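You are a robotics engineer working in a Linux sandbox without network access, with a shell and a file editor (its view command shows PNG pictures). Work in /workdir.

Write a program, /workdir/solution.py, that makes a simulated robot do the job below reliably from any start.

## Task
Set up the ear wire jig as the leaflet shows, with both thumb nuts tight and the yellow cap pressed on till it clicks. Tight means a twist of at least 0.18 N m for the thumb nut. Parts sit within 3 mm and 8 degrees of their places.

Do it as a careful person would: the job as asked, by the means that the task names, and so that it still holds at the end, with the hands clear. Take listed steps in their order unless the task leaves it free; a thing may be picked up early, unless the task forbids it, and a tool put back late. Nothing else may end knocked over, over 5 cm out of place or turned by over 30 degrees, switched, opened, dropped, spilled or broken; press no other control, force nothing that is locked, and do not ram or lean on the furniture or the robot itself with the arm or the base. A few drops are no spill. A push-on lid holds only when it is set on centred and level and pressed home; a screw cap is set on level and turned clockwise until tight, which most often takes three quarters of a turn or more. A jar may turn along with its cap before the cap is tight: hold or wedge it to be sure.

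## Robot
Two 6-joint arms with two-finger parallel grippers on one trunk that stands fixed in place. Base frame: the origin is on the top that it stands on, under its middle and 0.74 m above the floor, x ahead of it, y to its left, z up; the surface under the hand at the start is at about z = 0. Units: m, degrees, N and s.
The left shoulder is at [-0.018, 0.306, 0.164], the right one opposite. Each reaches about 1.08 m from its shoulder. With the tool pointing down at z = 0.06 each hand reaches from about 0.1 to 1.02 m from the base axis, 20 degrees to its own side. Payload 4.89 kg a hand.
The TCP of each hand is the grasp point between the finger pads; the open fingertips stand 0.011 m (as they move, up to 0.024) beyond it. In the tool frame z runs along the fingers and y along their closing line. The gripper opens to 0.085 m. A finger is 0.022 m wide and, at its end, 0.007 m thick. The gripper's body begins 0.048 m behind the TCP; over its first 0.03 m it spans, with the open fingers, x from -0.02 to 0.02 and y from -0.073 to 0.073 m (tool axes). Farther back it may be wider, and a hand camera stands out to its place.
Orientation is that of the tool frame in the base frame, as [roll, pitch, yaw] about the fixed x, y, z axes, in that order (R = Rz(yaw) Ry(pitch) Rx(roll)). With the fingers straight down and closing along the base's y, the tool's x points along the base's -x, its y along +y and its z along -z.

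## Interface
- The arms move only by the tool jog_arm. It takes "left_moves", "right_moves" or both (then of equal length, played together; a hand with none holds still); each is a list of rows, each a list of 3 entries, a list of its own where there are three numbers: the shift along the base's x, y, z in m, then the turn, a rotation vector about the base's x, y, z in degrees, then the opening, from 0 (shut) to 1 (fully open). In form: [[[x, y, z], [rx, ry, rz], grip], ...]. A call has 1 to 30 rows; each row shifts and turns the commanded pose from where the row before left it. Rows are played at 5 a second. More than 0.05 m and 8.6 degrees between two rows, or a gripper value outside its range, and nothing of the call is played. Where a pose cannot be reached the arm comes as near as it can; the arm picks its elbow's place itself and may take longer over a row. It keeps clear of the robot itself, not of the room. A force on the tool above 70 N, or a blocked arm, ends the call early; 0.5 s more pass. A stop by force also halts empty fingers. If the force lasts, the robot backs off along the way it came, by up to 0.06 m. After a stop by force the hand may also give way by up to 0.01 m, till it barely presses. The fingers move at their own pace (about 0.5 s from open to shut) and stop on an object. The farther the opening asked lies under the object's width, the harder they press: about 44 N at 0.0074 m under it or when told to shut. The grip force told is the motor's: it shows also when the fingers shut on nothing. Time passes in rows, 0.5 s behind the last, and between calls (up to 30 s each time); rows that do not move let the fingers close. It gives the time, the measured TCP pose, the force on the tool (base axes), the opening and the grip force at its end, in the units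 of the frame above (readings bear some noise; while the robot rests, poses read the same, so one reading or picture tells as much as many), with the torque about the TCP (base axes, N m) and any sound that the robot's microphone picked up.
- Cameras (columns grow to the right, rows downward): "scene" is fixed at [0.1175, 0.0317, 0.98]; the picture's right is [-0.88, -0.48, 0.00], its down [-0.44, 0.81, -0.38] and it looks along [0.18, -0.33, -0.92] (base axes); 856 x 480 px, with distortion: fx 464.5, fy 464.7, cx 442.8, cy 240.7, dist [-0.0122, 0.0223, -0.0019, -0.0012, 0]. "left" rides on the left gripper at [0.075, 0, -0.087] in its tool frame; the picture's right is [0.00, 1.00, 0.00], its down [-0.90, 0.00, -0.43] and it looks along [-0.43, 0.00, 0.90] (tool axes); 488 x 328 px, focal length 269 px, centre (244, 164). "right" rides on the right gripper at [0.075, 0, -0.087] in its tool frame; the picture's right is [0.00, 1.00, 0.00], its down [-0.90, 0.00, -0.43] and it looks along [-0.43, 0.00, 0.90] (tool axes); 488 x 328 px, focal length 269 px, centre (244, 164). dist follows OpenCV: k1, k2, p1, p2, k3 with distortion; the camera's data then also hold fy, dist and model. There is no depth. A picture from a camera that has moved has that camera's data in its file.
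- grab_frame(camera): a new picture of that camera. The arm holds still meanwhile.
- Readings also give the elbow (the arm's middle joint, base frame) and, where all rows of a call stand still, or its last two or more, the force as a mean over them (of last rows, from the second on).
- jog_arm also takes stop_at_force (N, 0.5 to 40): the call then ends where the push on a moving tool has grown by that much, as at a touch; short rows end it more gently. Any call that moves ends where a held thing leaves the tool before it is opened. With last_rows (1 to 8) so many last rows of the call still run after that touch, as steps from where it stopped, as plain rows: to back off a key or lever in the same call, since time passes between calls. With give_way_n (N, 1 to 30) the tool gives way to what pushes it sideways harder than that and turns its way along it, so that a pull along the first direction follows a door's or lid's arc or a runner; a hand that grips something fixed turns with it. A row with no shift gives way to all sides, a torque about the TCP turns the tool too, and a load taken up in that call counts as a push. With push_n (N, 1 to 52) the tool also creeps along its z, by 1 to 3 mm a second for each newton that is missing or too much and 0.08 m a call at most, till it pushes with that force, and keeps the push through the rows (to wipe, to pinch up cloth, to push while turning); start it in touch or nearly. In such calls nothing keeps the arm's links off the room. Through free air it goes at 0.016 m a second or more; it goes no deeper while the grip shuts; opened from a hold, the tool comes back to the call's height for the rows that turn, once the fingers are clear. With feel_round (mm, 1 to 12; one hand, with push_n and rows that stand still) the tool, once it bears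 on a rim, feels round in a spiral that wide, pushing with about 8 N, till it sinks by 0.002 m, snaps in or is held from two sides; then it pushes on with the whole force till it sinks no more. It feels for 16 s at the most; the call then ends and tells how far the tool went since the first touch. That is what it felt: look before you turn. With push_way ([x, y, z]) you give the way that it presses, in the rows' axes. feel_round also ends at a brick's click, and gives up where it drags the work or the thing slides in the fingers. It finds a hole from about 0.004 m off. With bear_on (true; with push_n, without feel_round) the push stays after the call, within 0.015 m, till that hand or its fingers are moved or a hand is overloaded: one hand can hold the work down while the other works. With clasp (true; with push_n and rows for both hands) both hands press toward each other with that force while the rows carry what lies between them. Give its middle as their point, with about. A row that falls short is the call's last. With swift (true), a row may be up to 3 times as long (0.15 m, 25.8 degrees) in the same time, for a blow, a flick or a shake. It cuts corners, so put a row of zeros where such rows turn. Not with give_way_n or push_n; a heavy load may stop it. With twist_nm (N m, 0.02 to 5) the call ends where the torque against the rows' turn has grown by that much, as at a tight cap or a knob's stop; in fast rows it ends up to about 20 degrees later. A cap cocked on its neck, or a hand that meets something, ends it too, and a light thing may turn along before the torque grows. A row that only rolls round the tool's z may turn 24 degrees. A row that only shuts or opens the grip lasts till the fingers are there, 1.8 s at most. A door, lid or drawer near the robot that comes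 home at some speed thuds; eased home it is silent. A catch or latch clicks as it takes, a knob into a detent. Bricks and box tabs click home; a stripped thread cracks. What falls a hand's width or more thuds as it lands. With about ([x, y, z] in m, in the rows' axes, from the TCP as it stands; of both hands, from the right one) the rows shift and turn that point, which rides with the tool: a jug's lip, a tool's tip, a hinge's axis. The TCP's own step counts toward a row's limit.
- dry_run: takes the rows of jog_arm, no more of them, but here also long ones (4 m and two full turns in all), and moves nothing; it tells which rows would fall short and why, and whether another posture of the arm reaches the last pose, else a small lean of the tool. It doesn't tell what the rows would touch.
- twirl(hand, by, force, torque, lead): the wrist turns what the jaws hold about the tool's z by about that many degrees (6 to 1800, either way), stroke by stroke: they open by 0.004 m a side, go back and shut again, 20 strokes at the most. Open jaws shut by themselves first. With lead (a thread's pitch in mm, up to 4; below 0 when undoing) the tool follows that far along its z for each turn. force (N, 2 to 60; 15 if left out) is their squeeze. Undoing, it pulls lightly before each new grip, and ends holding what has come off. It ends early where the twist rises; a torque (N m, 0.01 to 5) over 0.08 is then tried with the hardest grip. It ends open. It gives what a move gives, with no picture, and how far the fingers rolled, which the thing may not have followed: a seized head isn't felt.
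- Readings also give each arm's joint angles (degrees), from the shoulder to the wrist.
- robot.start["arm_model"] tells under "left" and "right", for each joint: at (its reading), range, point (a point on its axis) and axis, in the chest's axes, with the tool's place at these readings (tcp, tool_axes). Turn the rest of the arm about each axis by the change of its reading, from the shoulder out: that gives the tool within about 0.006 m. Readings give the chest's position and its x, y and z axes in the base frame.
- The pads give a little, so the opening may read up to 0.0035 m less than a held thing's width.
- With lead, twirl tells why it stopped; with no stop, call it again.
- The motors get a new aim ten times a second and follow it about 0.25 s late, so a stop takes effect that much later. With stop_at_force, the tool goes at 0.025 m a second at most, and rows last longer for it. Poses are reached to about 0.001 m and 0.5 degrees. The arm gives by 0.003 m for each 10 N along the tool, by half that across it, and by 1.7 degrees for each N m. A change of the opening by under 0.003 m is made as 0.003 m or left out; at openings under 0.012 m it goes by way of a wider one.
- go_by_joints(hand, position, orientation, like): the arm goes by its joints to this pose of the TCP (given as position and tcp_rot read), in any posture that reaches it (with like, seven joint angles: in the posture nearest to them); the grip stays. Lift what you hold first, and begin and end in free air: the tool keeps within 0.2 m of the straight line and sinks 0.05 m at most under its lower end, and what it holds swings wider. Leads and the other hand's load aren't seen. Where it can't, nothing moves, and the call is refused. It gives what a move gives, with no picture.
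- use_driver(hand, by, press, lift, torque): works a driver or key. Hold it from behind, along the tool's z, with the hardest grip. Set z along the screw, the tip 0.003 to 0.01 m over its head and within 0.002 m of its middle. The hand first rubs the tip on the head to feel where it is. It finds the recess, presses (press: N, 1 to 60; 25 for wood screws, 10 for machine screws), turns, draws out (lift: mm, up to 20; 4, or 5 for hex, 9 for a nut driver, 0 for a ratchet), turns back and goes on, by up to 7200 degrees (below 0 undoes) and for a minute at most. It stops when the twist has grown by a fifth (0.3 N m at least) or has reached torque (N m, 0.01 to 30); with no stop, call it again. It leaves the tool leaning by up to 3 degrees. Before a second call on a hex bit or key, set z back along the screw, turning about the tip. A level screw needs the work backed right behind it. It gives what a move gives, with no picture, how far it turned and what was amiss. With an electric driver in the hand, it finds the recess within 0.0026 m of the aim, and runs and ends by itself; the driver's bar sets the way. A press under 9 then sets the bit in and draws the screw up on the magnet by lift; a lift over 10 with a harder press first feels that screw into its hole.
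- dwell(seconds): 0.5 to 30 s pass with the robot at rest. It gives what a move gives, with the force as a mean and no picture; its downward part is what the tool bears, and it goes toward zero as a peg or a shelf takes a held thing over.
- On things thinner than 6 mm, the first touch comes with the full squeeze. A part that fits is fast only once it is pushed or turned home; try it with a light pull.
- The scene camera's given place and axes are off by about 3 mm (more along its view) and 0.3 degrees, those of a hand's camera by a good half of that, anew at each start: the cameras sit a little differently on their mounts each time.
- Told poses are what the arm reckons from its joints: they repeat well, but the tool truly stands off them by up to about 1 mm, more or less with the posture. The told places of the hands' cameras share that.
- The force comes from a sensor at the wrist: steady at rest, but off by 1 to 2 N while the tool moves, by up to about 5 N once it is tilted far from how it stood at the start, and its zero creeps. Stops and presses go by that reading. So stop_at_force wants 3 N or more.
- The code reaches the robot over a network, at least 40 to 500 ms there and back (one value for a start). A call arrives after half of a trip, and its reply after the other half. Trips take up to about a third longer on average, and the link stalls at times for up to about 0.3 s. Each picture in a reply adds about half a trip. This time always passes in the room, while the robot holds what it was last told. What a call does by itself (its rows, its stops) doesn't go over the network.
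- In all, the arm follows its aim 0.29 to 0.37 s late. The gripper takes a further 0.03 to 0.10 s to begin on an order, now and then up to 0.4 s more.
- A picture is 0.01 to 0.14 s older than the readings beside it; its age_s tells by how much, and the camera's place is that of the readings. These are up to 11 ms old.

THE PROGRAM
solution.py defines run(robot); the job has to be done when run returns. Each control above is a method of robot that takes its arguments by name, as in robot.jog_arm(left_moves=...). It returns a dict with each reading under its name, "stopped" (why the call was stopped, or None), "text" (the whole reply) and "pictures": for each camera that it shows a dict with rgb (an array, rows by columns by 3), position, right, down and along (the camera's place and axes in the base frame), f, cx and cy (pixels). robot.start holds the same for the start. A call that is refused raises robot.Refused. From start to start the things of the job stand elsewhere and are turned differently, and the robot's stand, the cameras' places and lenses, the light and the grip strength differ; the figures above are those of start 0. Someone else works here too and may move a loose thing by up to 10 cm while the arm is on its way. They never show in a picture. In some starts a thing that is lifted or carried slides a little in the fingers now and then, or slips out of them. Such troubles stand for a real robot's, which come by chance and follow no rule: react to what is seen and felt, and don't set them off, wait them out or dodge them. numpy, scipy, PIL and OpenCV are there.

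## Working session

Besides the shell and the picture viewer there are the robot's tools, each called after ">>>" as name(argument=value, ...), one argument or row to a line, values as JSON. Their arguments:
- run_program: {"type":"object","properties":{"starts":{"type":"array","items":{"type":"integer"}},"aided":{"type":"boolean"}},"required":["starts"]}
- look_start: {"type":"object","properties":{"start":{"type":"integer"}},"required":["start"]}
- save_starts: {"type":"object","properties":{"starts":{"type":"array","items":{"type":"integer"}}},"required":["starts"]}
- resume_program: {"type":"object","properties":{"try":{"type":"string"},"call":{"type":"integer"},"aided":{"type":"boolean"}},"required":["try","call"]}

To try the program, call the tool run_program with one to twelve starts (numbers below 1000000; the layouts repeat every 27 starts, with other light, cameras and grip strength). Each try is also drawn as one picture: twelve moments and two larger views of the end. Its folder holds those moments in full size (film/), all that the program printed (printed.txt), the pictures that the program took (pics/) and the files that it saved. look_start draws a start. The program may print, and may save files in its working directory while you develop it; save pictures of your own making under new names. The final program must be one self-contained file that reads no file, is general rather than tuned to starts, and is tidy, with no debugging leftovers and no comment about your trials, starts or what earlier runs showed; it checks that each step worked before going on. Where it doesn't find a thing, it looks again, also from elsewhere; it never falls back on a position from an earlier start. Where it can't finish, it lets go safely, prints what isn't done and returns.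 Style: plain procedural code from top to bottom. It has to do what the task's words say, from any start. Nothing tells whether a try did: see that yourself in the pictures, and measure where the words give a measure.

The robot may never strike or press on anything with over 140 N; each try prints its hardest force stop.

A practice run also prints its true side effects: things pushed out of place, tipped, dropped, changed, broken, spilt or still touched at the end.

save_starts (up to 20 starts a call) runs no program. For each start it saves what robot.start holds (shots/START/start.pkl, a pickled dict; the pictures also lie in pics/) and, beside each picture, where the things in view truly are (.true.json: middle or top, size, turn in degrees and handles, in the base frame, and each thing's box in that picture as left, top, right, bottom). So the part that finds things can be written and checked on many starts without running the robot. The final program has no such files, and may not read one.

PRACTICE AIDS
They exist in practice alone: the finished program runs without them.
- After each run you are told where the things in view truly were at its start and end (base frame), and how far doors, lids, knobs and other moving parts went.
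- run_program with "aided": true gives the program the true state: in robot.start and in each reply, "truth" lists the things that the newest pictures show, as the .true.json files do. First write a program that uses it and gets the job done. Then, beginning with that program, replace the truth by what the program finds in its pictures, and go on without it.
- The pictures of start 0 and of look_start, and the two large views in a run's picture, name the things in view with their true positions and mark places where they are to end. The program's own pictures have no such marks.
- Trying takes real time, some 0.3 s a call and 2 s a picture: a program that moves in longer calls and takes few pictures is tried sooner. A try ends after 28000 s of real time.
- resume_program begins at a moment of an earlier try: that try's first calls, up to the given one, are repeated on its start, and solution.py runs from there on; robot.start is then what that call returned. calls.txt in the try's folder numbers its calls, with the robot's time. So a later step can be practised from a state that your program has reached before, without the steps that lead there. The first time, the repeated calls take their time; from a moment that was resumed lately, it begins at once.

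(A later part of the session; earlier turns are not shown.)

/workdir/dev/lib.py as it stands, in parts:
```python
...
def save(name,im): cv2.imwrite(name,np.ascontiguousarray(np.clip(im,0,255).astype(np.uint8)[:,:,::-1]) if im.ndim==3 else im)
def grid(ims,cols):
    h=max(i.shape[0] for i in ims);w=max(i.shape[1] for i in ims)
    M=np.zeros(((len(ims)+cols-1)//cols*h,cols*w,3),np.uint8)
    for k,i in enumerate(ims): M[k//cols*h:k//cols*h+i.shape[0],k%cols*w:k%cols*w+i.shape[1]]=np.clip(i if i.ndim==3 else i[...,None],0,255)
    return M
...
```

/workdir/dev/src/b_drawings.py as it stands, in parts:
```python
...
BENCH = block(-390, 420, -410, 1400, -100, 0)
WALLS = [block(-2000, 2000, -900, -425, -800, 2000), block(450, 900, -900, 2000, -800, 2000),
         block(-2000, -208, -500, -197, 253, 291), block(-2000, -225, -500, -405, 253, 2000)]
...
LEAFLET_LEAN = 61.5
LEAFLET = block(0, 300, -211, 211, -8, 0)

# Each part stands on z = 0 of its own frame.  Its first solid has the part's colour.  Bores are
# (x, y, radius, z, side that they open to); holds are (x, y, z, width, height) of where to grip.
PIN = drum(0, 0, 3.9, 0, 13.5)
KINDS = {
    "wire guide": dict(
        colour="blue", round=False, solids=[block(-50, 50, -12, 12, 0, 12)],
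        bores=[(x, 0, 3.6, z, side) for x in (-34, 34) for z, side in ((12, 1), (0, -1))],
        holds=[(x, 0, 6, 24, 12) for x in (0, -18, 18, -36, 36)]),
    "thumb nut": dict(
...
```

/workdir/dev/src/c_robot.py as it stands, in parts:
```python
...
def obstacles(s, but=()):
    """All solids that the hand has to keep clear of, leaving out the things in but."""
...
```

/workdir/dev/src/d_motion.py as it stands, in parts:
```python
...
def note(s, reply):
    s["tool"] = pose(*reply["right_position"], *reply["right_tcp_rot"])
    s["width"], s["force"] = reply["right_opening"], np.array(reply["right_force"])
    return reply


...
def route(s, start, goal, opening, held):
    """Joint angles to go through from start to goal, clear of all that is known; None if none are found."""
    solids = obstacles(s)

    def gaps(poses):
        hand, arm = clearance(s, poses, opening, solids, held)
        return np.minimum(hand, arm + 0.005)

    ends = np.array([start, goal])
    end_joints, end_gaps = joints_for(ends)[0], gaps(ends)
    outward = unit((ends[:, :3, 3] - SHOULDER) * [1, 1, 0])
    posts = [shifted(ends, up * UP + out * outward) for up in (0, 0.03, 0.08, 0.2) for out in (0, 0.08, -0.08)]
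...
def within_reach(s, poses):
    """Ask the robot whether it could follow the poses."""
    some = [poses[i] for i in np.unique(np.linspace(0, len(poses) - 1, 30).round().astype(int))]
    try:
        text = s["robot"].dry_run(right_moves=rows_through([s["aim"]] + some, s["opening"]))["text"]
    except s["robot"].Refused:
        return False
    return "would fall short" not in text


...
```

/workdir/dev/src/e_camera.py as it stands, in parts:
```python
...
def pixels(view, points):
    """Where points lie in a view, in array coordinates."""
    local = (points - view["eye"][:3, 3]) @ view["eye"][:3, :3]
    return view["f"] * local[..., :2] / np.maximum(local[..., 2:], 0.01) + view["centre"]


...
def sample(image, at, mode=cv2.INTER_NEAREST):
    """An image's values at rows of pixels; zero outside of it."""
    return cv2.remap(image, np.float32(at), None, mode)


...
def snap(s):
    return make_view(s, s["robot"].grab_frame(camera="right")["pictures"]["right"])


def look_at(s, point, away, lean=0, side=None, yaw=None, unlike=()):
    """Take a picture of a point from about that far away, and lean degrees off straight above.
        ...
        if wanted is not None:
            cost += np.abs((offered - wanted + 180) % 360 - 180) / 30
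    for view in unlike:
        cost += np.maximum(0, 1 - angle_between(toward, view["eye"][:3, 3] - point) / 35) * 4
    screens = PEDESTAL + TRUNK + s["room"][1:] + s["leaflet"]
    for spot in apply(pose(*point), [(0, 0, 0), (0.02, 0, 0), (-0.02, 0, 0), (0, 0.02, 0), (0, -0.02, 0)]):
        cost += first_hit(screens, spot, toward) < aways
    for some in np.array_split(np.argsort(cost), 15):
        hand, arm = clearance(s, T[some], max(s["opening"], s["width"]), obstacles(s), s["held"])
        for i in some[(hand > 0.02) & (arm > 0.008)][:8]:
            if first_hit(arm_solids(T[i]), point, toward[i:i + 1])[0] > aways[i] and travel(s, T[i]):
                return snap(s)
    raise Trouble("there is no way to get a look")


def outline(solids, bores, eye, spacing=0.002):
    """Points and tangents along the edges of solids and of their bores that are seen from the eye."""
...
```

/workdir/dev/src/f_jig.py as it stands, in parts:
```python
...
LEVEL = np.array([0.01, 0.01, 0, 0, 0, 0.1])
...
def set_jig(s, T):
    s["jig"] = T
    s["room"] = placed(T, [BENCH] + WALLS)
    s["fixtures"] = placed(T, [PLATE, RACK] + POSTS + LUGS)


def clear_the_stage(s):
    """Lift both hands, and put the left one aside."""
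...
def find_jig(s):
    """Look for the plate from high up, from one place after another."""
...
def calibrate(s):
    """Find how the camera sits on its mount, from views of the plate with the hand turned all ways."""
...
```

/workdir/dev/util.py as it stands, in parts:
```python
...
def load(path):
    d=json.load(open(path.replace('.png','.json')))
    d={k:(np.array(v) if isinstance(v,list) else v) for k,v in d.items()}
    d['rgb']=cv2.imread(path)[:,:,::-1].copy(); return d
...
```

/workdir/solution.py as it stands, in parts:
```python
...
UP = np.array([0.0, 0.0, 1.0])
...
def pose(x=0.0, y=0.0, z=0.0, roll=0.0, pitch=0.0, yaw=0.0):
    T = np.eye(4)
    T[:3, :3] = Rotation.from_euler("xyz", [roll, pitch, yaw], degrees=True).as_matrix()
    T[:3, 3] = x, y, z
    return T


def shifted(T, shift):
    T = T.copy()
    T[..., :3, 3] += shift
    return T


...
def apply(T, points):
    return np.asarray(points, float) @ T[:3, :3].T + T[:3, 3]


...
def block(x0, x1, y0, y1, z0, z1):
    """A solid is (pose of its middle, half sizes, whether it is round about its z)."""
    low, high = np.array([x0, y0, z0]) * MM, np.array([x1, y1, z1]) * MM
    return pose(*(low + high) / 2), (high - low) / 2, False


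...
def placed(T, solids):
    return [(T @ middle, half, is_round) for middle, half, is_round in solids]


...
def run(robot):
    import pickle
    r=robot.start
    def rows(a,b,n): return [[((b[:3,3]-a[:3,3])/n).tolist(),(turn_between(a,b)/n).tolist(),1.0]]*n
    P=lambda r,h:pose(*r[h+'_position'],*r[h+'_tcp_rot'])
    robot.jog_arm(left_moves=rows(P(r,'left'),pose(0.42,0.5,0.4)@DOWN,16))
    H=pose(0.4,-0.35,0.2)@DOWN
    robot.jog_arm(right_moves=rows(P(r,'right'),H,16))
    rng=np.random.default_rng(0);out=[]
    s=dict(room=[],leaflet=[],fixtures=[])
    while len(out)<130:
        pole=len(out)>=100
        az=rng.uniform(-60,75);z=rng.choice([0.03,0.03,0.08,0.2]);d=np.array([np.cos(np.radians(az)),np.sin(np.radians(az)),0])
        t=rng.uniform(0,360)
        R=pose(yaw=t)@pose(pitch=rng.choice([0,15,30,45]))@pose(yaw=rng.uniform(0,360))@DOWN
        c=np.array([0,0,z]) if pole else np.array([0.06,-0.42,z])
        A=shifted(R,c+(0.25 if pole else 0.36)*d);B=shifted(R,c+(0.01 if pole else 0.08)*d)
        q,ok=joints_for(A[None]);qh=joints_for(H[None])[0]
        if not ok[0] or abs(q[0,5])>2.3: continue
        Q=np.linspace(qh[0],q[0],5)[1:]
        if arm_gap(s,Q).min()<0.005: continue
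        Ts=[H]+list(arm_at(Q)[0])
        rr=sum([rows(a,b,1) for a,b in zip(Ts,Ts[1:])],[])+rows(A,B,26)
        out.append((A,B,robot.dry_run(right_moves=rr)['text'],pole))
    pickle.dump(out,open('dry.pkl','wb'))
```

View /workdir/dev/m1.png

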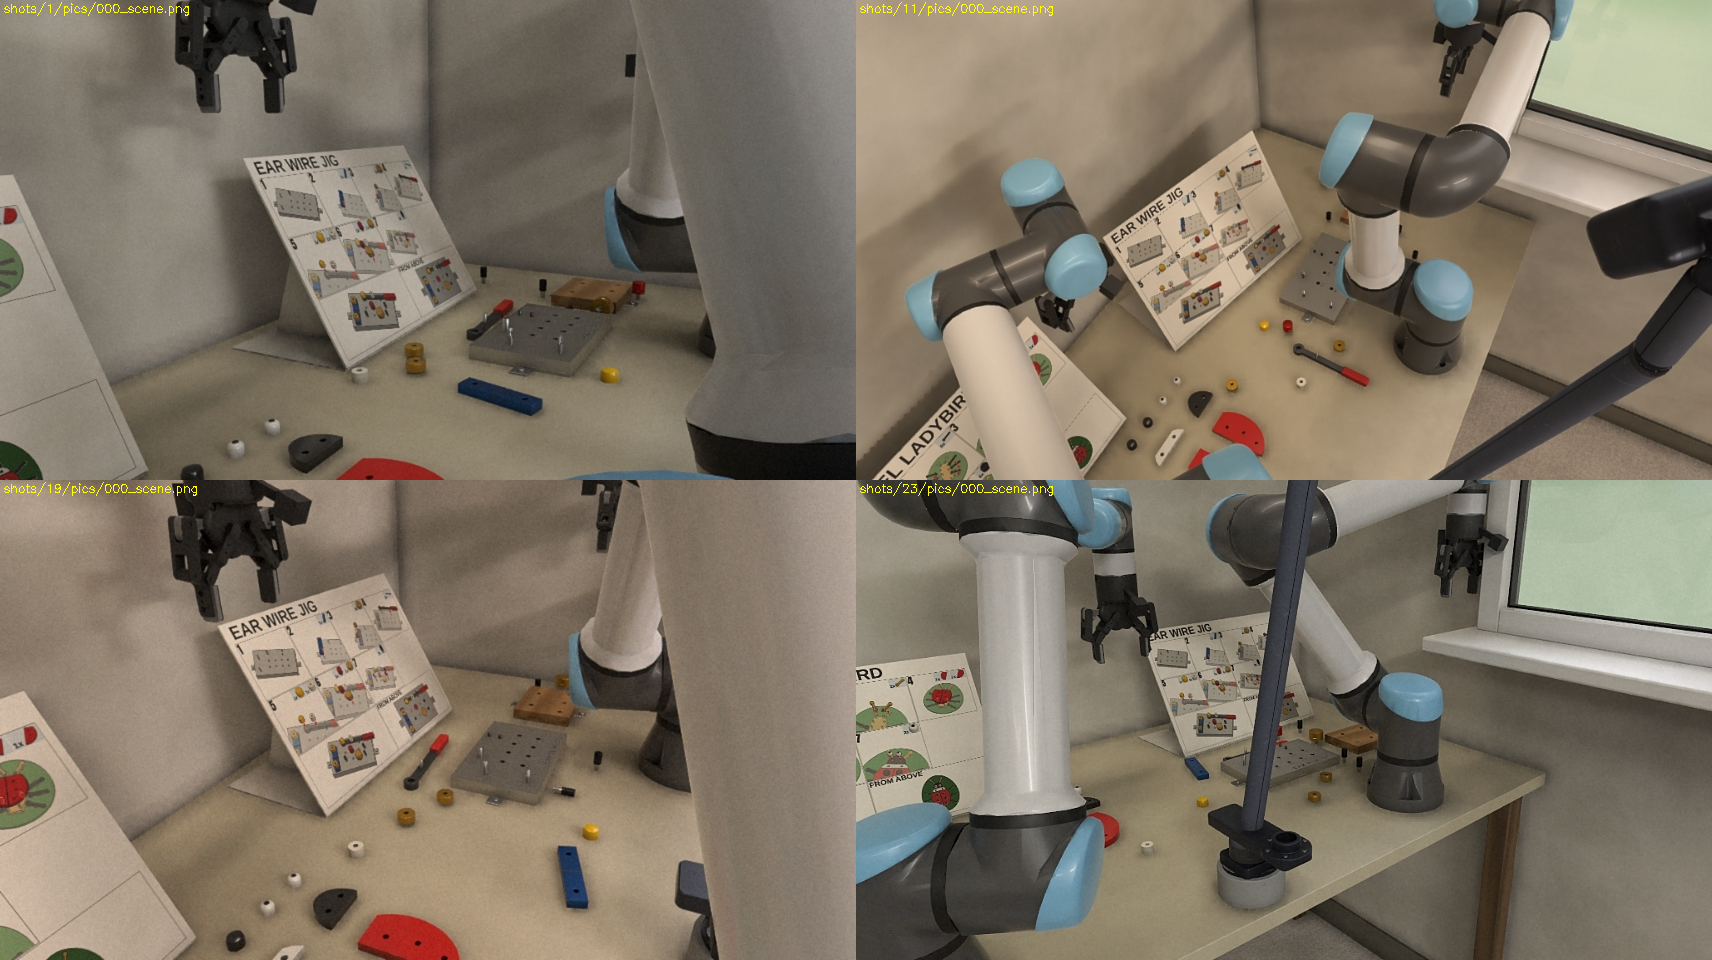

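```bash
cd /workdir && cat >> dev/src/f_jig.py <<'E'
def leaflet_edges(eye):
    points, tangents = outline([LEAFLET], [], eye, 0.02)
    return points[points[:, 2] > -1e-6], tangents[points[:, 2] > -1e-6]


def find_leaflet(s):
    """Find where the leaflet leans, by its being whiter than what is round it."""
    view = look_at(s, apply(s["jig"], [0.22, 0, 0.07]), 0.42, 40, side=180, yaw=0)
    white = np.log(cv2.morphologyEx(view["image"][..., 2], cv2.MORPH_CLOSE, np.ones((5, 5))) + 10)
    points, tangents = leaflet_edges(UP)
    inward = np.cross(UP, tangents)
    inward *= np.sign(((LEAFLET[0][:3, 3] - points) * inward).sum(1))[:, None]
    shifts = apply(s["jig"], np.mgrid[0.1:0.3:0.005, -0.18:0.18:0.007, 0:1].reshape(3, -1).T)
    best = -np.inf, None
    for yaw in range(-30, 31, 2):
        T = pose(pitch=-LEAFLET_LEAN, yaw=yaw)
        at = [pixels(view, shifts[:, None] + apply(T, points + side * inward)) for side in (0.009, -0.009)]
        step = np.clip(sample(white, at[0]) - sample(white, at[1]), -0.15, 0.15)
        scores = (step * sample(view["open"], at[0]) * sample(view["open"], at[1])).sum(1)
        if scores.max() > best[0]:
            best = scores.max(), shifted(T, shifts[scores.argmax()])
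    T = fit([view], leaflet_edges, best[1], LEVEL / 2, (4, 3, 2))[0]
    s["leaflet"] = placed(T, [LEAFLET_ROOM]) + placed(T @ pose(pitch=LEAFLET_LEAN), [LEAFLET_STAND])
    return view


E
python - <<'E'
p='/workdir/dev/src/b_drawings.py'
t=open(p).read()
t=t.replace('''LEAFLET = block(0, 300, -211, 211, -8, 0)
''','''LEAFLET = block(0, 300, -211, 211, -8, 0)
LEAFLET_ROOM = block(-4, 305, -215, 215, -12, 2)
LEAFLET_STAND = block(70, 195, -215, 215, 0, 120)
''')
open(p,'w').write(t)
E
cat > dev/debug.py <<'E'

# ---- development only
import pickle as _pickle, time as _time, traceback as _tb, sys as _sys
_log = open('log.txt', 'w', buffering=1)
_views = []
_D = dict(n=0, clock=0, truth=None)
def xyz(T): return np.r_[T[:3,3]*1000,Rotation.from_matrix(T[:3,:3]).as_euler('xyz',degrees=True)].round(1).tolist()
def _short(v):
    if isinstance(v,np.ndarray): return xyz(v) if v.shape==(4,4) else (v.round(4).tolist() if v.size<10 else f'arr{v.shape}')
    if isinstance(v,dict):
        if 'image' in v: return f"view{v.get('n')}"
        if 'robot' in v: return 's'
        if 'text' in v: return 'reply'
        return {k:_short(x) for k,x in v.items() if k not in('solids','views')}
    if isinstance(v,(list,tuple)): return [_short(x) for x in v] if len(v)<14 else f'list{len(v)}'
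    if isinstance(v,(float,np.floating)): return round(float(v),4)
    return v
def log(*a): print(f"[{_D['n']} {_D['clock']:.0f}s cpu{_time.process_time():.0f}]", *a, file=_log)
def _trace(name):
    f = globals().get(name)
    if not f: return
    def g(*a, **k):
        try: r = f(*a, **k)
        except Exception as e:
            log('!!', name, repr(e)); raise
        log(name, str(_short([x for x in a if not (isinstance(x,dict) and 'robot' in x)]))[:260], str(_short(k) or '')[:100], '->', _short(r)); return r
    globals()[name] = g
class _Robot:
    def __init__(self, robot): self._r = robot; self.start = robot.start; self.Refused = robot.Refused
    def __getattr__(self, name):
        def call(**k):
            _D['n'] += 1
            try: r = getattr(self._r, name)(**k)
            except Exception as e:
                log('REFUSED', name, e); raise
            _D['clock'] = r.get('clock', _D['clock'])
            if name == 'grab_frame': _D['truth'] = r.get('truth')
            elif name == 'dry_run':
                if 'would fall' in r['text']: log('  dry', r['text'][-150:])
            else:
                extra = [l for l in r['text'].split('\n') if not l.startswith(('left_', 'right_', 'chest', 'clock'))]
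                o = {a: _short(b) for a, b in k.items() if 'moves' not in a}
                log('  ', name, len(k.get('right_moves', [])), o or '', r['right_position'], r['right_tcp_rot'], 'F', r['right_force'], 'M', r['right_moment'], 'w', r['right_opening'], r['right_grasp_force'], r['stopped'] or '', extra or '')
            return r
        return call
_make_view = make_view
def make_view(s, picture):
    v = _make_view(s, picture); v['n'] = _D['n']
    _views.append(dict(n=_D['n'], picture=picture, truth=_D['truth'], s={k: (list(x) if isinstance(x,list) else x) for k, x in s.items() if k in ('tool','width','opening','mount','jig','room','leaflet','fixtures','aim')},
        things={k:[{a:b for a,b in t.items() if a!='views'} for t in s[k]] for k in ('loose','seated')}, held=s['held'] and {a:b for a,b in s['held'].items() if a!='views'}))
    return v
for _n in TRACE: _trace(_n)
_run = run
def run(robot):
    try: _run(_Robot(robot))
    except Exception:
        log(_tb.format_exc()); raise
    finally:
        for v in _views: v['picture'] = dict(v['picture'], rgb=cv2.imencode('.png', v['picture']['rgb'])[1])
        _pickle.dump(_views, open('views.pkl', 'wb'))
E
cat > dev/build.py <<'E'
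import glob,sys
# build.py final | dev | <extra run file>
mode=sys.argv[1]
src=''.join(open(f).read() for f in sorted(glob.glob('/workdir/dev/src/[a-z]*.py')))
if mode not in('final','dev'): src+='\n'+open(mode).read()
if mode!='final': src+='\nTRACE='+repr(open('/workdir/dev/trace.txt').read().split())+'\n'+open('/workdir/dev/debug.py').read()
compile(src,'solution.py','exec')
open('/workdir/solution.py','w').write(src.rstrip()+'\n')
print(len(src.splitlines()),'lines')
E
echo "match_plate look_at set_jig" > dev/trace.txt
cat > dev/collect.py <<'E'
def run(robot):
    s=dict(robot=robot,room=[],leaflet=[],fixtures=[],loose=[],seated=[],held=None,opening=0.085,mount=np.eye(4))
    note(s,robot.start); s['aim']=s['tool']
    clear_the_stage(s); find_jig(s); find_leaflet(s); log('leaflet',xyz(s['leaflet'][1][0]))
    calibrate(s); log('mount',xyz(s['mount']))
    for x,y in [(0.1,0.3),(0.1,0.1),(0.1,-0.1),(0.1,-0.3),(-0.16,-0.3),(-0.16,-0.1),(-0.16,0.1),(-0.16,0.3)]:
        try: look_at(s,apply(s['jig'],[x,y,0.01]),0.3)
        except Trouble as e: log('T',e)
    T={}
    for v in _views:
        tr=v['truth']
        if isinstance(tr,dict): tr=tr.get('things') or sum([x['things'] if isinstance(x,dict) else x for x in tr.values()],[])
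        for t in tr or []:
            if t['name'] in KINDS: T[(t['name'],tuple(np.round(t['centre'],2)))]=t
    for t in sorted(T.values(),key=lambda t:-np.arctan2(t['centre'][1]+0.42,t['centre'][0]-0.06)):
        try: look_at(s,np.array(t['centre']),0.17,28)
        except Trouble as e: log('T',e)
E
cat > dev/fake.py <<'E'
# kinematic stand-in: follows rows exactly, gives a fixed picture
import pickle,sys,os,numpy as np
from scipy.spatial.transform import Rotation as Rot
os.makedirs('/tmp/fake',exist_ok=True);os.chdir('/tmp/fake')
G={};exec(compile(open('/workdir/solution.py').read(),'/workdir/solution.py','exec'),G)
n=int(sys.argv[1])
class R:
    Refused=KeyError
    start=pickle.load(open(f'/workdir/shots/{n}/start.pkl','rb'))
    r=dict(start)
    def jog_arm(self,right_moves=(),**k):
        r=self.r;assert len(right_moves)<=30
        for d,t,g in right_moves:
            assert np.linalg.norm(d)<=0.05 and np.linalg.norm(t)<=8.6,(d,t)
            r['right_position']=(np.array(r['right_position'])+d).round(5).tolist();r['right_opening']=g*.085
            r['right_tcp_rot']=(Rot.from_rotvec(t,degrees=True)*Rot.from_euler('xyz',r['right_tcp_rot'],degrees=True)).as_euler('xyz',degrees=True).round(2).tolist()
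        r['clock']+=0.2*len(right_moves)+0.8
        return r
    def dry_run(self,**k): assert len(k['right_moves'])<=30; return {'text':''}
    def grab_frame(self,camera): return dict(pictures=self.start['pictures'],truth=[dict(name='stop peg',centre=[0.2,-0.42,0.02])])
OFFY=[0,-.05,-.3,0,-.3,0,0,0,-.1,-.3,-.2,-.2,0,-.15,0,-.1,0,-.2,-.3,-.05,0,-.2,-.35,-.05,0,-.2,0]
J=G['pose'](.331-.05*(n in(15,22)),-.28+OFFY[n])
G['match_plate']=lambda v:(J,1.0)
f=G['fit']
def fit(v,e,T,*a):
    f(v,e,T,*a)
    return (J@G['pose'](.17,pitch=-61.5) if e is G['leaflet_edges'] else T),np.eye(4),1.0
G['fit']=fit
G['run'](R())
E
python dev/build.py dev/collect.py && time python dev/fake.py 22 && cut -c1-170 /tmp/fake/log.txt
```

```text
831 lines
[1 1s cpu1]    jog_arm 0  [0.2069, -0.9233, 0.3504] [-180.0, 0.0, 180.0] F [0.0, 0.0, 0.0] M [0.0, 0.0, 0.0] w 0.0853 0.0  ['head pan, tilt: [-73.7, 62.4]']
[2 2s cpu1]    jog_arm 3  [0.2069, -0.9233, 0.42] [-180.0, 0.0, 180.0] F [0.0, 0.0, 0.0] M [0.0, 0.0, 0.0] w 0.085 0.0  ['head pan, tilt: [-73.7, 62.4]']
[4 7s cpu1]    jog_arm 18  [0.32997, -0.42001, 0.39999] [-179.99, -12.01, -180.0] F [0.0, 0.0, 0.0] M [0.0, 0.0, 0.0] w 0.085 0.0  ['head pan, tilt: [-73.7, 62.4]']
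[5 7s cpu1] set_jig [[281.0, -630.0, 0.0, 0.0, 0.0, 0.0]]  -> None
[7 9s cpu1]    jog_arm 9  [0.33221, -0.63, 0.33739] [-179.99, 21.0, -179.99] F [0.0, 0.0, 0.0] M [0.0, 0.0, 0.0] w 0.085 0.0  ['head pan, tilt: [-73.7, 62.4]']
[8 9s cpu1] look_at [[0.501, -0.63, 0.07], 0.42, 40] {'side': 180, 'yaw': 0} -> view8
[8 9s cpu1] leaflet [583.5, -630.0, 60.0, 0.0, 0.0, 0.0]
[10 15s cpu1]    jog_arm 26  [0.27461, -0.66891, 0.15429] [-166.8, -11.09, 26.52] F [0.0, 0.0, 0.0] M [0.0, 0.0, 0.0] w 0.085 0.0  ['head pan, tilt: [-73.7, 62.4]']
[11 15s cpu1] look_at [[0.281, -0.63, 0.02], 0.24, 15] {'yaw': -150} -> view11
[13 19s cpu1]    jog_arm 13  [0.28098, -0.64699, 0.12118] [180.0, -4.03, 89.96] F [0.0, 0.0, 0.0] M [0.0, 0.0, 0.0] w 0.085 0.0  ['head pan, tilt: [-73.7, 62.4]']
[14 19s cpu1] look_at [[0.281, -0.63, 0.02], 0.2, 15] {'yaw': -80} -> view14
[16 23s cpu1]    jog_arm 17  [0.32357, -0.63001, 0.18333] [-180.0, -19.01, 179.98] F [0.0, 0.0, 0.0] M [0.0, 0.0, 0.0] w 0.085 0.0  ['head pan, tilt: [-73.7, 62.4]']
[17 23s cpu1] look_at [[0.281, -0.63, 0.02], 0.27, 0] {'yaw': -10} -> view17
[19 26s cpu1]    jog_arm 12  [0.31471, -0.61467, 0.11566] [166.79, -11.08, -116.57] F [0.0, 0.0, 0.0] M [0.0, 0.0, 0.0] w 0.085 0.0  ['head pan, tilt: [-73.7, 62.4]']
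[20 26s cpu1] look_at [[0.281, -0.63, 0.02], 0.2, 15] {'yaw': 50} -> view20
[22 33s cpu2]    jog_arm 30  [0.27191, -0.62289, 0.14526] [-179.46, -1.05, 42.19] F [0.0, 0.0, 0.0] M [0.0, 0.0, 0.0] w 0.085 0.0  ['head pan, tilt: [-73.7, 62.4]']
[23 37s cpu2]    jog_arm 17  [0.25969, -0.6289, 0.15831] [-172.52, -5.86, -61.65] F [0.0, 0.0, 0.0] M [0.0, 0.0, 0.0] w 0.085 0.0  ['head pan, tilt: [-73.7, 62.4]']
[24 37s cpu2] look_at [[0.281, -0.63, 0.02], 0.24, 15] {'yaw': 120} -> view24
[24 37s cpu2] set_jig [[281.0, -630.0, 0.0, 0.0, 0.0, 0.0]]  -> None
[24 37s cpu2] mount [0.0, 0.0, 0.0, 0.0, 0.0, 0.0]
[26 42s cpu2]    jog_arm 21  [0.35967, -0.36692, 0.2033] [-180.0, -18.98, 59.99] F [0.0, 0.0, 0.0] M [0.0, 0.0, 0.0] w 0.085 0.0  ['head pan, tilt: [-73.7, 62.4]']
[27 42s cpu2] look_at [[0.381, -0.33, 0.01], 0.3]  -> view27
[29 46s cpu2]    jog_arm 16  [0.34409, -0.50872, 0.20331] [-179.99, -18.98, -30.01] F [0.0, 0.0, 0.0] M [0.0, 0.0, 0.0] w 0.085 0.0  ['head pan, tilt: [-73.7, 62.4]']
[30 46s cpu2] look_at [[0.381, -0.53, 0.01], 0.3]  -> view30
[32 49s cpu2]    jog_arm 9  [0.3441, -0.70872, 0.20331] [180.0, -18.98, -30.01] F [0.0, 0.0, 0.0] M [0.0, 0.0, 0.0] w 0.085 0.0  ['head pan, tilt: [-73.7, 62.4]']
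[33 49s cpu2] look_at [[0.381, -0.73, 0.01], 0.3]  -> view33
[35 51s cpu2]    jog_arm 8  [0.35968, -0.89312, 0.20332] [180.0, -18.97, -60.0] F [0.0, 0.0, 0.0] M [0.0, 0.0, 0.0] w 0.085 0.0  ['head pan, tilt: [-73.7, 62.4]']
[36 51s cpu2] look_at [[0.381, -0.93, 0.01], 0.3]  -> view36
[38 58s cpu2]    jog_arm 30  [0.20265, -0.92842, 0.19806] [-166.9, -6.15, 130.92] F [0.0, 0.0, 0.0] M [0.0, 0.0, 0.0] w 0.085 0.0  ['head pan, tilt: [-73.7, 62.4]']
[39 60s cpu2]    jog_arm 9  [0.1636, -0.93002, 0.20335] [179.97, -18.99, -179.95] F [0.0, 0.0, 0.0] M [0.0, 0.0, 0.0] w 0.085 0.0  ['head pan, tilt: [-73.7, 62.4]']
[40 60s cpu2] look_at [[0.121, -0.93, 0.01], 0.3]  -> view40
[42 63s cpu2]    jog_arm 8  [0.15788, -0.7513, 0.20335] [180.0, -18.99, 150.04] F [0.0, 0.0, 0.0] M [0.0, 0.0, 0.0] w 0.085 0.0  ['head pan, tilt: [-73.7, 62.4]']
[43 63s cpu2] look_at [[0.121, -0.73, 0.01], 0.3]  -> view43
[45 65s cpu2]    jog_arm 8  [0.14229, -0.56688, 0.20334] [179.99, -18.99, 120.02] F [0.0, 0.0, 0.0] M [0.0, 0.0, 0.0] w 0.085 0.0  ['head pan, tilt: [-73.7, 62.4]']
[46 65s cpu2] look_at [[0.121, -0.53, 0.01], 0.3]  -> view46
[48 68s cpu2]    jog_arm 12  [0.21216, -0.33, 0.18574] [179.97, -34.0, 180.0] F [0.0, 0.0, 0.0] M [0.0, 0.0, 0.0] w 0.085 0.0  ['head pan, tilt: [-73.7, 62.4]']
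[49 68s cpu2] look_at [[0.121, -0.33, 0.01], 0.3]  -> view49
[51 71s cpu2]    jog_arm 9  [0.25174, -0.41555, 0.07593] [-150.67, -16.7, 140.83] F [0.0, 0.0, 0.0] M [0.0, 0.0, 0.0] w 0.085 0.0  ['head pan, tilt: [-73.7, 62.4]']
[52 71s cpu2] look_at [[0.2, -0.42, 0.02], 0.17, 28]  -> view52
real	0m2.027s
user	0m1.910s
sys	0m0.211s
```

```bash
df -h /workdir | tail -1
```

```text
/dev/vda        252G  1.6G   80G   2% /
```

>>> run_program(
  starts=[22,11,1],
  aided=true,
)

```text
start 22: the program ran to its end; ended at 114 s after 82 calls; force stops 0; side effects: none; picture: runs/011_start22/film.png
truly, at the start (base frame, m): large former middle [0.39, -0.826, 0.017], turned -153.0 degrees; small former middle [0.151, -0.734, 0.017], turned 132.0 degrees; stop peg middle [0.354, -0.78, 0.017], turned 84.0 degrees; stop peg middle [0.322, -0.97, 0.017], turned 169.0 degrees; stop peg middle [0.193, -0.759, 0.017], turned 19.0 degrees; wire guide middle [0.398, -0.479, 0.006], turned 11.0 degrees; bending lever middle [0.414, -0.674, 0.013], turned -101.0 degrees; thumb nut middle [0.103, -0.716, 0.008], turned 1.0 degrees; thumb nut middle [0.237, -0.287, 0.008], turned 130.0 degrees; pivot cap middle [0.297, -0.339, 0.008], turned 13.0 degrees; leaflet middle [0.58, 0.08, 0.133], turned -90.0 degrees; ladybird spot middle [0.441, -0.09, 0.007], turned 90.0 degrees; ladybird spot middle [0.441, -0.142, 0.007], turned 90.0 degrees; ladybird collar middle [0.377, -0.12, 0.006], turned -90.0 degrees; ladybird eye middle [0.441, -0.194, 0.007], turned 90.0 degrees; leaf plaque middle [0.323, 0.08, 0.018], turned -90.0 degrees
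truly, at the end (base frame, m): large former middle [0.39, -0.826, 0.017], turned -153.0 degrees; small former middle [0.151, -0.734, 0.017], turned 132.0 degrees; stop peg middle [0.354, -0.78, 0.017], turned 84.0 degrees; stop peg middle [0.177, -0.749, 0.007], turned 66.0 degrees; wire guide middle [0.398, -0.479, 0.006], turned 11.0 degrees; bending lever middle [0.414, -0.674, 0.013], turned -101.0 degrees; thumb nut middle [0.103, -0.716, 0.008], turned 1.0 degrees; thumb nut middle [0.237, -0.287, 0.008], turned 130.0 degrees; pivot cap middle [0.297, -0.339, 0.008], turned 13.0 degrees; leaflet middle [0.573, -0.674, 0.133], turned -88.0 degrees

start 11: the program ran to its end; ended at 112 s after 81 calls; force stops 0; side effects: none; picture: runs/011_start11/film.png
truly, at the start (base frame, m): large former middle [0.471, -0.761, 0.017], turned 175.0 degrees; small former middle [0.344, -0.309, 0.017], turned -86.0 degrees; stop peg middle [0.233, -0.683, 0.017], turned 24.0 degrees; stop peg middle [0.407, -0.643, 0.017], turned -102.0 degrees; stop peg middle [0.17, -0.625, 0.017], turned 99.0 degrees; wire guide middle [0.163, -0.525, 0.006], turned -158.0 degrees; bending lever middle [0.225, -0.275, 0.013], turned 178.0 degrees; nylon roller middle [0.259, -0.208, 0.007], turned 98.0 degrees; thumb nut middle [0.226, -0.323, 0.008], turned 141.0 degrees; thumb nut middle [0.383, -0.137, 0.008], turned 62.0 degrees; pivot cap middle [0.396, -0.296, 0.008], turned 86.0 degrees; ladybird spot middle [0.491, 0.008, 0.007], turned 90.0 degrees; ladybird eye middle [0.491, -0.044, 0.007], turned 90.0 degrees; ladybird spot middle [0.491, 0.06, 0.007], turned 90.0 degrees; ladybird eye middle [0.491, -0.094, 0.007], turned 90.0 degrees;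 leaflet middle [0.63, 0.23, 0.133], turned -90.0 degrees
truly, at the end (base frame, m): small former middle [0.344, -0.309, 0.017], turned -86.0 degrees; stop peg middle [0.407, -0.643, 0.017], turned -102.0 degrees; stop peg middle [0.17, -0.625, 0.017], turned 99.0 degrees; wire guide middle [0.163, -0.525, 0.006], turned -158.0 degrees; bending lever middle [0.225, -0.275, 0.013], turned 178.0 degrees; nylon roller middle [0.259, -0.208, 0.007], turned 98.0 degrees; thumb nut middle [0.226, -0.323, 0.008], turned 141.0 degrees; thumb nut middle [0.383, -0.137, 0.008], turned 62.0 degrees; pivot cap middle [0.396, -0.296, 0.008], turned 86.0 degrees; leaflet middle [0.58, -0.378, 0.133], turned -103.0 degrees

start 1: the program ran to its end; ended at 100 s after 80 calls; force stops 0; side effects: none; picture: runs/011_start1/film.png
truly, at the start (base frame, m): large former middle [0.288, -0.473, 0.017], turned 175.0 degrees; small former middle [0.255, -0.608, 0.017], turned 121.0 degrees; stop peg middle [0.41, -0.548, 0.017], turned -63.0 degrees; stop peg middle [0.341, -0.469, 0.006], turned 0.0 degrees; stop peg middle [0.544, -0.591, 0.017], turned 135.0 degrees; wire guide middle [0.314, -0.12, 0.006], turned 79.0 degrees; bending lever middle [0.433, -0.374, 0.013], turned -85.0 degrees; nylon roller middle [0.487, -0.094, 0.007], turned -156.0 degrees; thumb nut middle [0.47, -0.197, 0.008], turned 164.0 degrees; thumb nut middle [0.44, -0.15, 0.008], turned -178.0 degrees; pivot cap middle [0.216, -0.235, 0.008], turned 107.0 degrees; ladybird eye middle [0.491, 0.056, 0.007], turned 90.0 degrees; ladybird eye middle [0.491, 0.106, 0.007], turned 90.0 degrees; ladybird head middle [0.427, 0.075, 0.006], turned -90.0 degrees; ladybird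 spot middle [0.491, 0.158, 0.007], turned 90.0 degrees; ladybird spot middle [0.491, 0.21, 0.007], turned 90.0 degrees
truly, at the end (base frame, m): small former middle [0.255, -0.608, 0.017], turned 121.0 degrees; nylon roller middle [0.487, -0.094, 0.007], turned -156.0 degrees; thumb nut middle [0.47, -0.197, 0.008], turned 164.0 degrees; thumb nut middle [0.44, -0.15, 0.008], turned -178.0 degrees; leaflet middle [0.63, 0.38, 0.133], turned -90.0 degrees; leaf plaque middle [0.373, 0.38, 0.018], turned -90.0 degrees; leaflet middle [0.619, -0.316, 0.133], turned -88.0 degrees
```

```bash
cd /workdir; ls runs; for r in runs/01[1-3]*; do echo $r; grep -v "jog_arm\|look_at" $r/log.txt | cut -c1-200; tail -1 $r/log.txt | cut -c1-100; done
```

```text
003_start2
004_start0
005_start19
006_start0
007_start19
008_start19
009_start4
010_start4
011_start1
011_start11
011_start22
runs/011_start1
[5 9s cpu2] match_plate ['view5']  -> [[331.1, -327.0, 0.5, 0.0, 0.0, 0.1], 0.9635]
[5 9s cpu2] set_jig [[331.1, -327.0, 0.0, 0.0, 0.0, 0.1]]  -> None
[8 14s cpu2] leaflet [659.8, -311.8, 60.0, 0.0, 0.0, 1.8]
[23 37s cpu3] set_jig [[330.4, -329.7, -0.0, 0.0, 0.0, 0.0]]  -> None
[23 37s cpu3] mount [-2.3, 1.3, -0.1, 0.3, -0.0, -0.0]
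[80 100s cpu4] look_at [[0.255, -0.608, 0.017], 0.17, 28]  -> view80
runs/011_start11
[5 9s cpu2] match_plate ['view5']  -> [[331.8, -475.9, 2.7, 0.0, 0.0, -0.1], 0.8447]
[5 9s cpu2] set_jig [[331.8, -475.9, 0.0, 0.0, 0.0, -0.1]]  -> None
[8 14s cpu2] leaflet [618.7, -383.1, 60.0, 0.0, 0.0, -13.2]
[23 37s cpu3] set_jig [[331.3, -479.8, -0.0, 0.0, 0.0, 0.0]]  -> None
[23 37s cpu3] mount [-3.1, -0.2, 1.4, 0.1, -0.1, -0.1]
[81 112s cpu4] look_at [[0.17, -0.625, 0.017], 0.17, 28]  -> view81
runs/011_start22
[5 10s cpu2] match_plate ['view5']  -> [[278.9, -627.4, 1.7, 0.0, 0.0, -0.0], 0.7991]
[5 10s cpu2] set_jig [[278.9, -627.4, 0.0, 0.0, 0.0, -0.0]]  -> None
[8 14s cpu2] leaflet [610.9, -672.1, 60.0, 0.0, 0.0, 1.7]
[24 45s cpu3] set_jig [[280.4, -630.0, -0.0, 0.0, 0.0, -0.1]]  -> None
[24 45s cpu3] mount [-0.7, 0.2, 1.6, -0.1, -0.2, 0.1]
[82 114s cpu3] look_at [[0.103, -0.716, 0.008], 0.17, 28]  -> view82
```

```bash
cd /workdir && cat >> dev/lib.py <<'E'
def load_run(folder):
    L=pickle.load(open(folder+'/views.pkl','rb'))
    for v in L: v['picture']['rgb']=cv2.imdecode(v['picture']['rgb'],1)
    return L
def true_things(tr):
    if isinstance(tr,dict): tr=tr.get('things') or sum([x['things'] if isinstance(x,dict) else x for x in tr.values()],[])
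    return tr or []
E
cat > /tmp/t.py <<'E'
exec(open('/workdir/dev/lib.py').read())
L=load_run('runs/011_start22')
print(type(L[0]['truth']))
for v in L: print(v['n'],xyz(v['s']['tool']),[(t['centre'],t['tilt']) for t in true_things(v['truth']) if t['name']=='stop peg' and t['centre'][0]<0.25])
save('dev/m1.png',grid([v['picture']['rgb'] for v in L[:16]],4))
E
python /tmp/t.py
```

```text
<class 'list'>
5 [ 329.9 -420.   400.  -179.9  -12.   179.9] [([0.193, -0.759, 0.017], 0)]
8 [ 330.2 -627.2  337.5 -180.    20.9 -179.9] [([0.193, -0.759, 0.017], 0)]
11 [ 272.2 -667.   154.4 -166.6  -11.1   26.5] [([0.193, -0.759, 0.017], 0)]
14 [ 278.4 -644.2  121.   179.9   -4.2   89.9] [([0.193, -0.759, 0.017], 0)]
17 [ 321.3 -627.8  182.9  180.   -18.7  179.8] [([0.193, -0.759, 0.017], 0)]
20 [ 313.2 -612.   115.9  166.8  -11.2 -116.8] [([0.193, -0.759, 0.017], 0)]
24 [ 257.5 -625.9  158.1 -172.3   -5.9  -61.6] [([0.193, -0.759, 0.017], 0)]
27 [ 359.6 -366.9  203.1 -180.   -18.8   60. ] [([0.193, -0.759, 0.017], 0)]
30 [ 343.8 -509.1  203.3  180.   -19.1  -29.8] [([0.193, -0.759, 0.017], 0)]
33 [ 343.3 -709.   203.   180.   -19.1  -30.1] [([0.193, -0.759, 0.017], 0)]
36 [ 358.6 -893.9  203.6  179.9  -18.8  -59.9] [([0.193, -0.759, 0.017], 0)]
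40 [ 161.7 -929.9  203.2  179.8  -18.8 -179.8] [([0.193, -0.759, 0.017], 0)]
43 [ 157.  -750.2  203.7 -179.9  -19.1  150. ] [([0.193, -0.759, 0.017], 0)]
46 [ 141.6 -566.8  203.3 -179.9  -19.   119.9] [([0.193, -0.759, 0.017], 0)]
49 [ 212.5 -329.7  185.5  179.9  -33.8 -179.8] [([0.193, -0.759, 0.017], 0)]
52 [ 274.4 -278.    74.1  155.7   -3.9 -115. ] [([0.193, -0.759, 0.017], 0)]
55 [ 313.8 -325.6   81.1  166.4    5.6  -88.4] [([0.193, -0.759, 0.017], 0)]
58 [ 406.1 -458.7   79.5  166.5    5.5  -58.2] [([0.193, -0.759, 0.017], 0)]
61 [ 259.3 -428.8   63.2  150.7  -16.9 -110.9] [([0.193, -0.759, 0.017], 0)]
64 [ 439.8 -646.1   79.4 -156.    -3.8  175.4] [([0.193, -0.759, 0.017], 0)]
67 [ 397.1 -750.4   73.  -150.5  -16.6  170.7] [([0.193, -0.759, 0.017], 0)]
70 [ 432.6 -796.2   72.7 -150.5  -16.6  170.7] [([0.193, -0.759, 0.017], 0)]
73 [ 364.5 -940.4   72.6 -150.9  -16.6  170.8] [([0.193, -0.759, 0.017], 0)]
76 [ 253.4 -751.4   62.9  151.8  -30.6 -138.2] [([0.193, -0.759, 0.017], 0)]
79 [ 202.4 -738.1   72.7  150.7  -17.  -140.7] [([0.193, -0.759, 0.017], 0)]
82 [ 154.8 -720.4   63.6  150.4  -16.7 -140.7] [([0.177, -0.749, 0.007], 90)]
```

View /workdir/dev/m1.png

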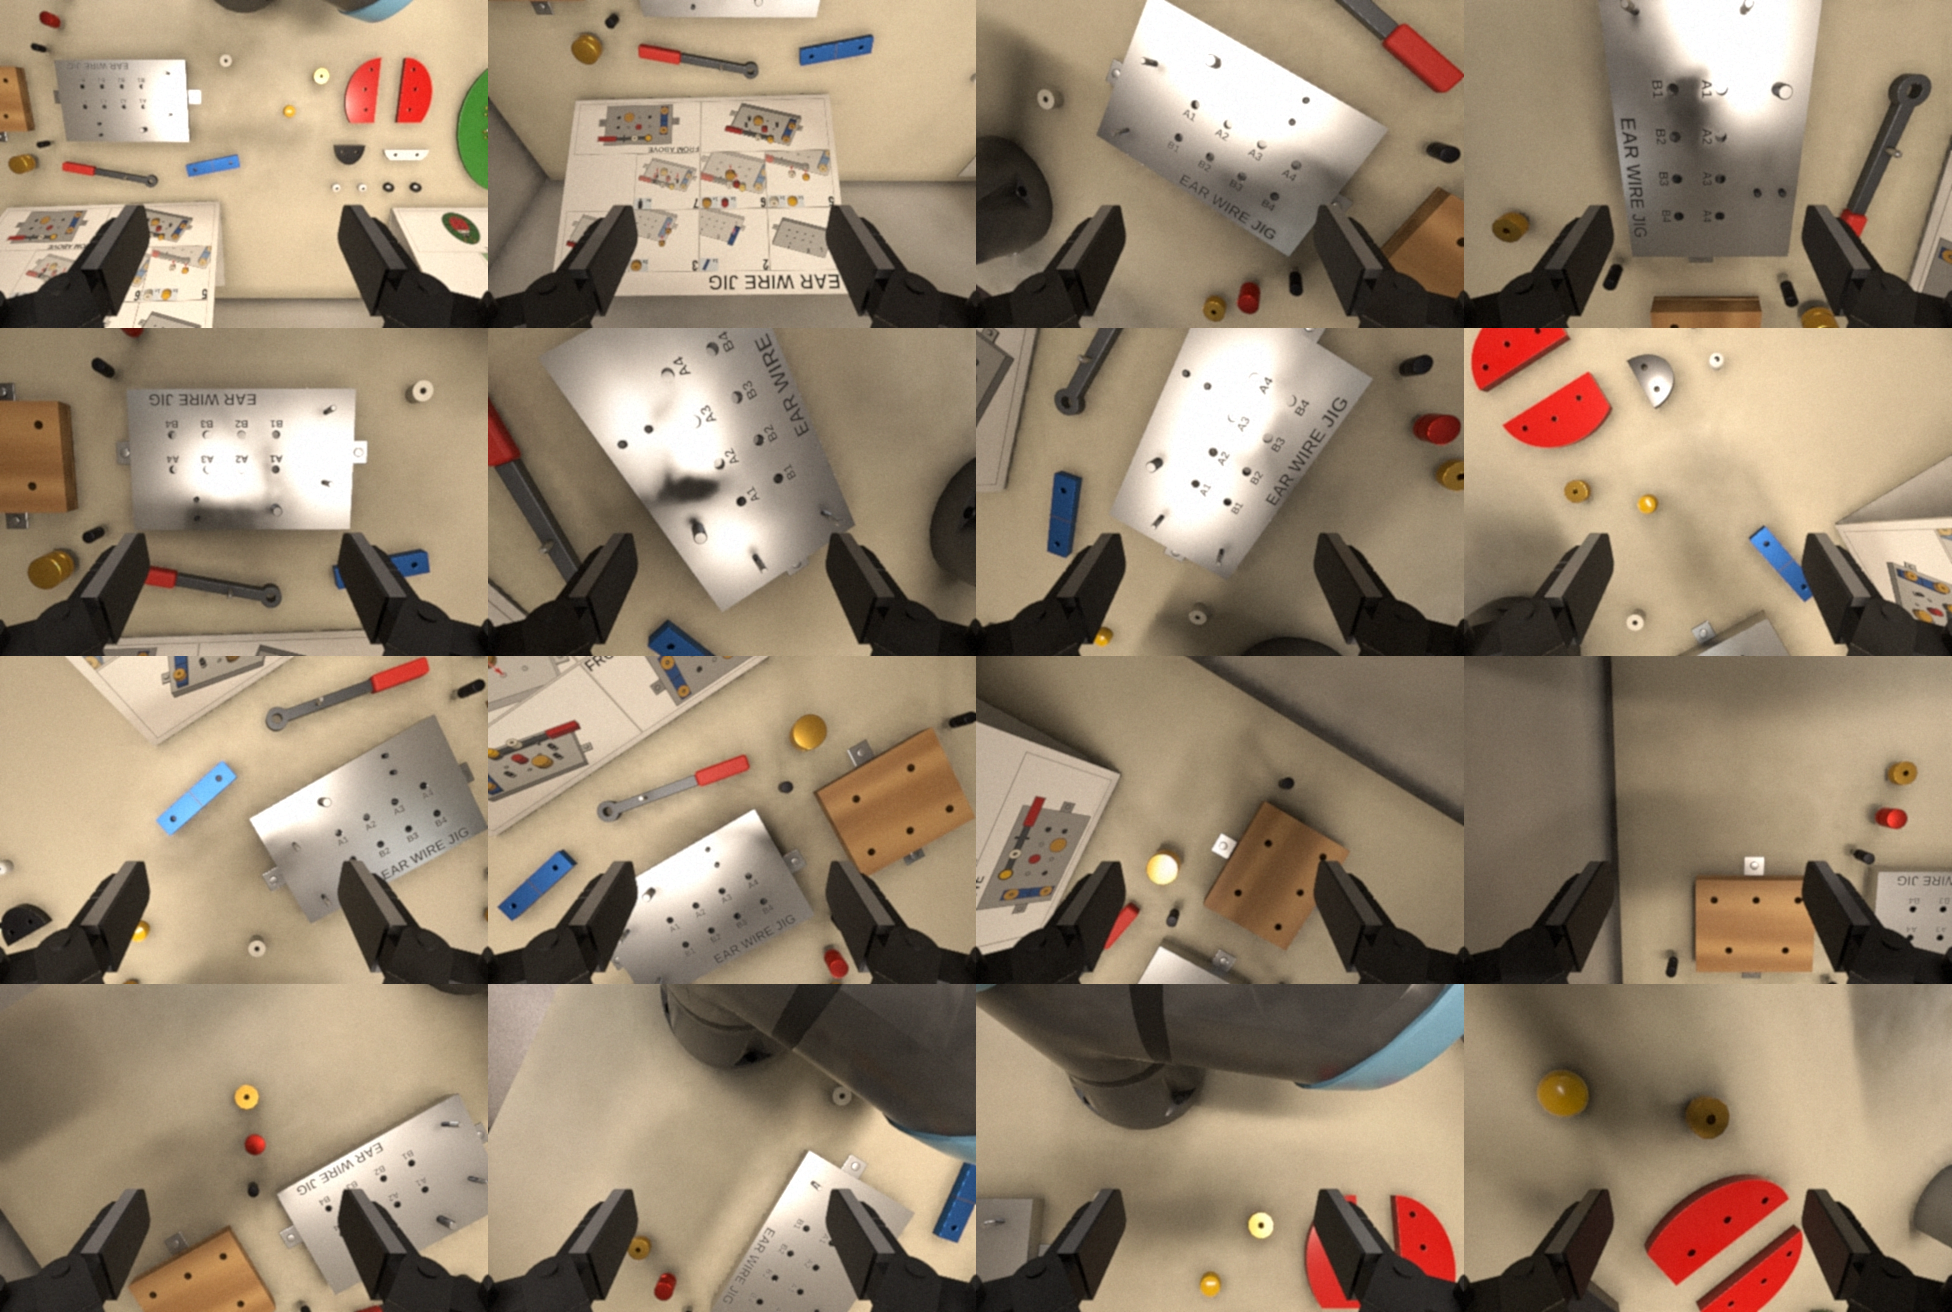

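```bash
cd /workdir && python - <<'E'
def sub(p,a,b):
    p='/workdir/dev/'+p;t=open(p).read();assert t.count(a)==1,(p,a,t.count(a));open(p,'w').write(t.replace(a,b))
sub('src/b_drawings.py','''WALLS = [''','''CLUTTER = block(-2000, 2000, -2000, 2000, -100, 36)
WALLS = [''')
sub('src/d_motion.py','solids = obstacles(s)\n','solids = obstacles(s) + [CLUTTER]\n')
sub('src/e_camera.py','obstacles(s), s["held"])','obstacles(s) + [CLUTTER], s["held"])')
sub('collect.py','0.17,28','0.19,28')
E
cat > dev/ed.py <<'E'
def sub(p,a,b):
    import glob
    p=glob.glob('/workdir/dev/src/'+p+'*')[0];t=open(p).read();assert t.count(a)==1,(p,a,t.count(a));open(p,'w').write(t.replace(a,b))
E
python dev/build.py dev/collect.py && python dev/fake.py 22 && tail -1 /tmp/fake/log.txt
```

```text
832 lines
[52 71s cpu2] look_at [[0.2, -0.42, 0.02], 0.19, 28]  -> view52
```

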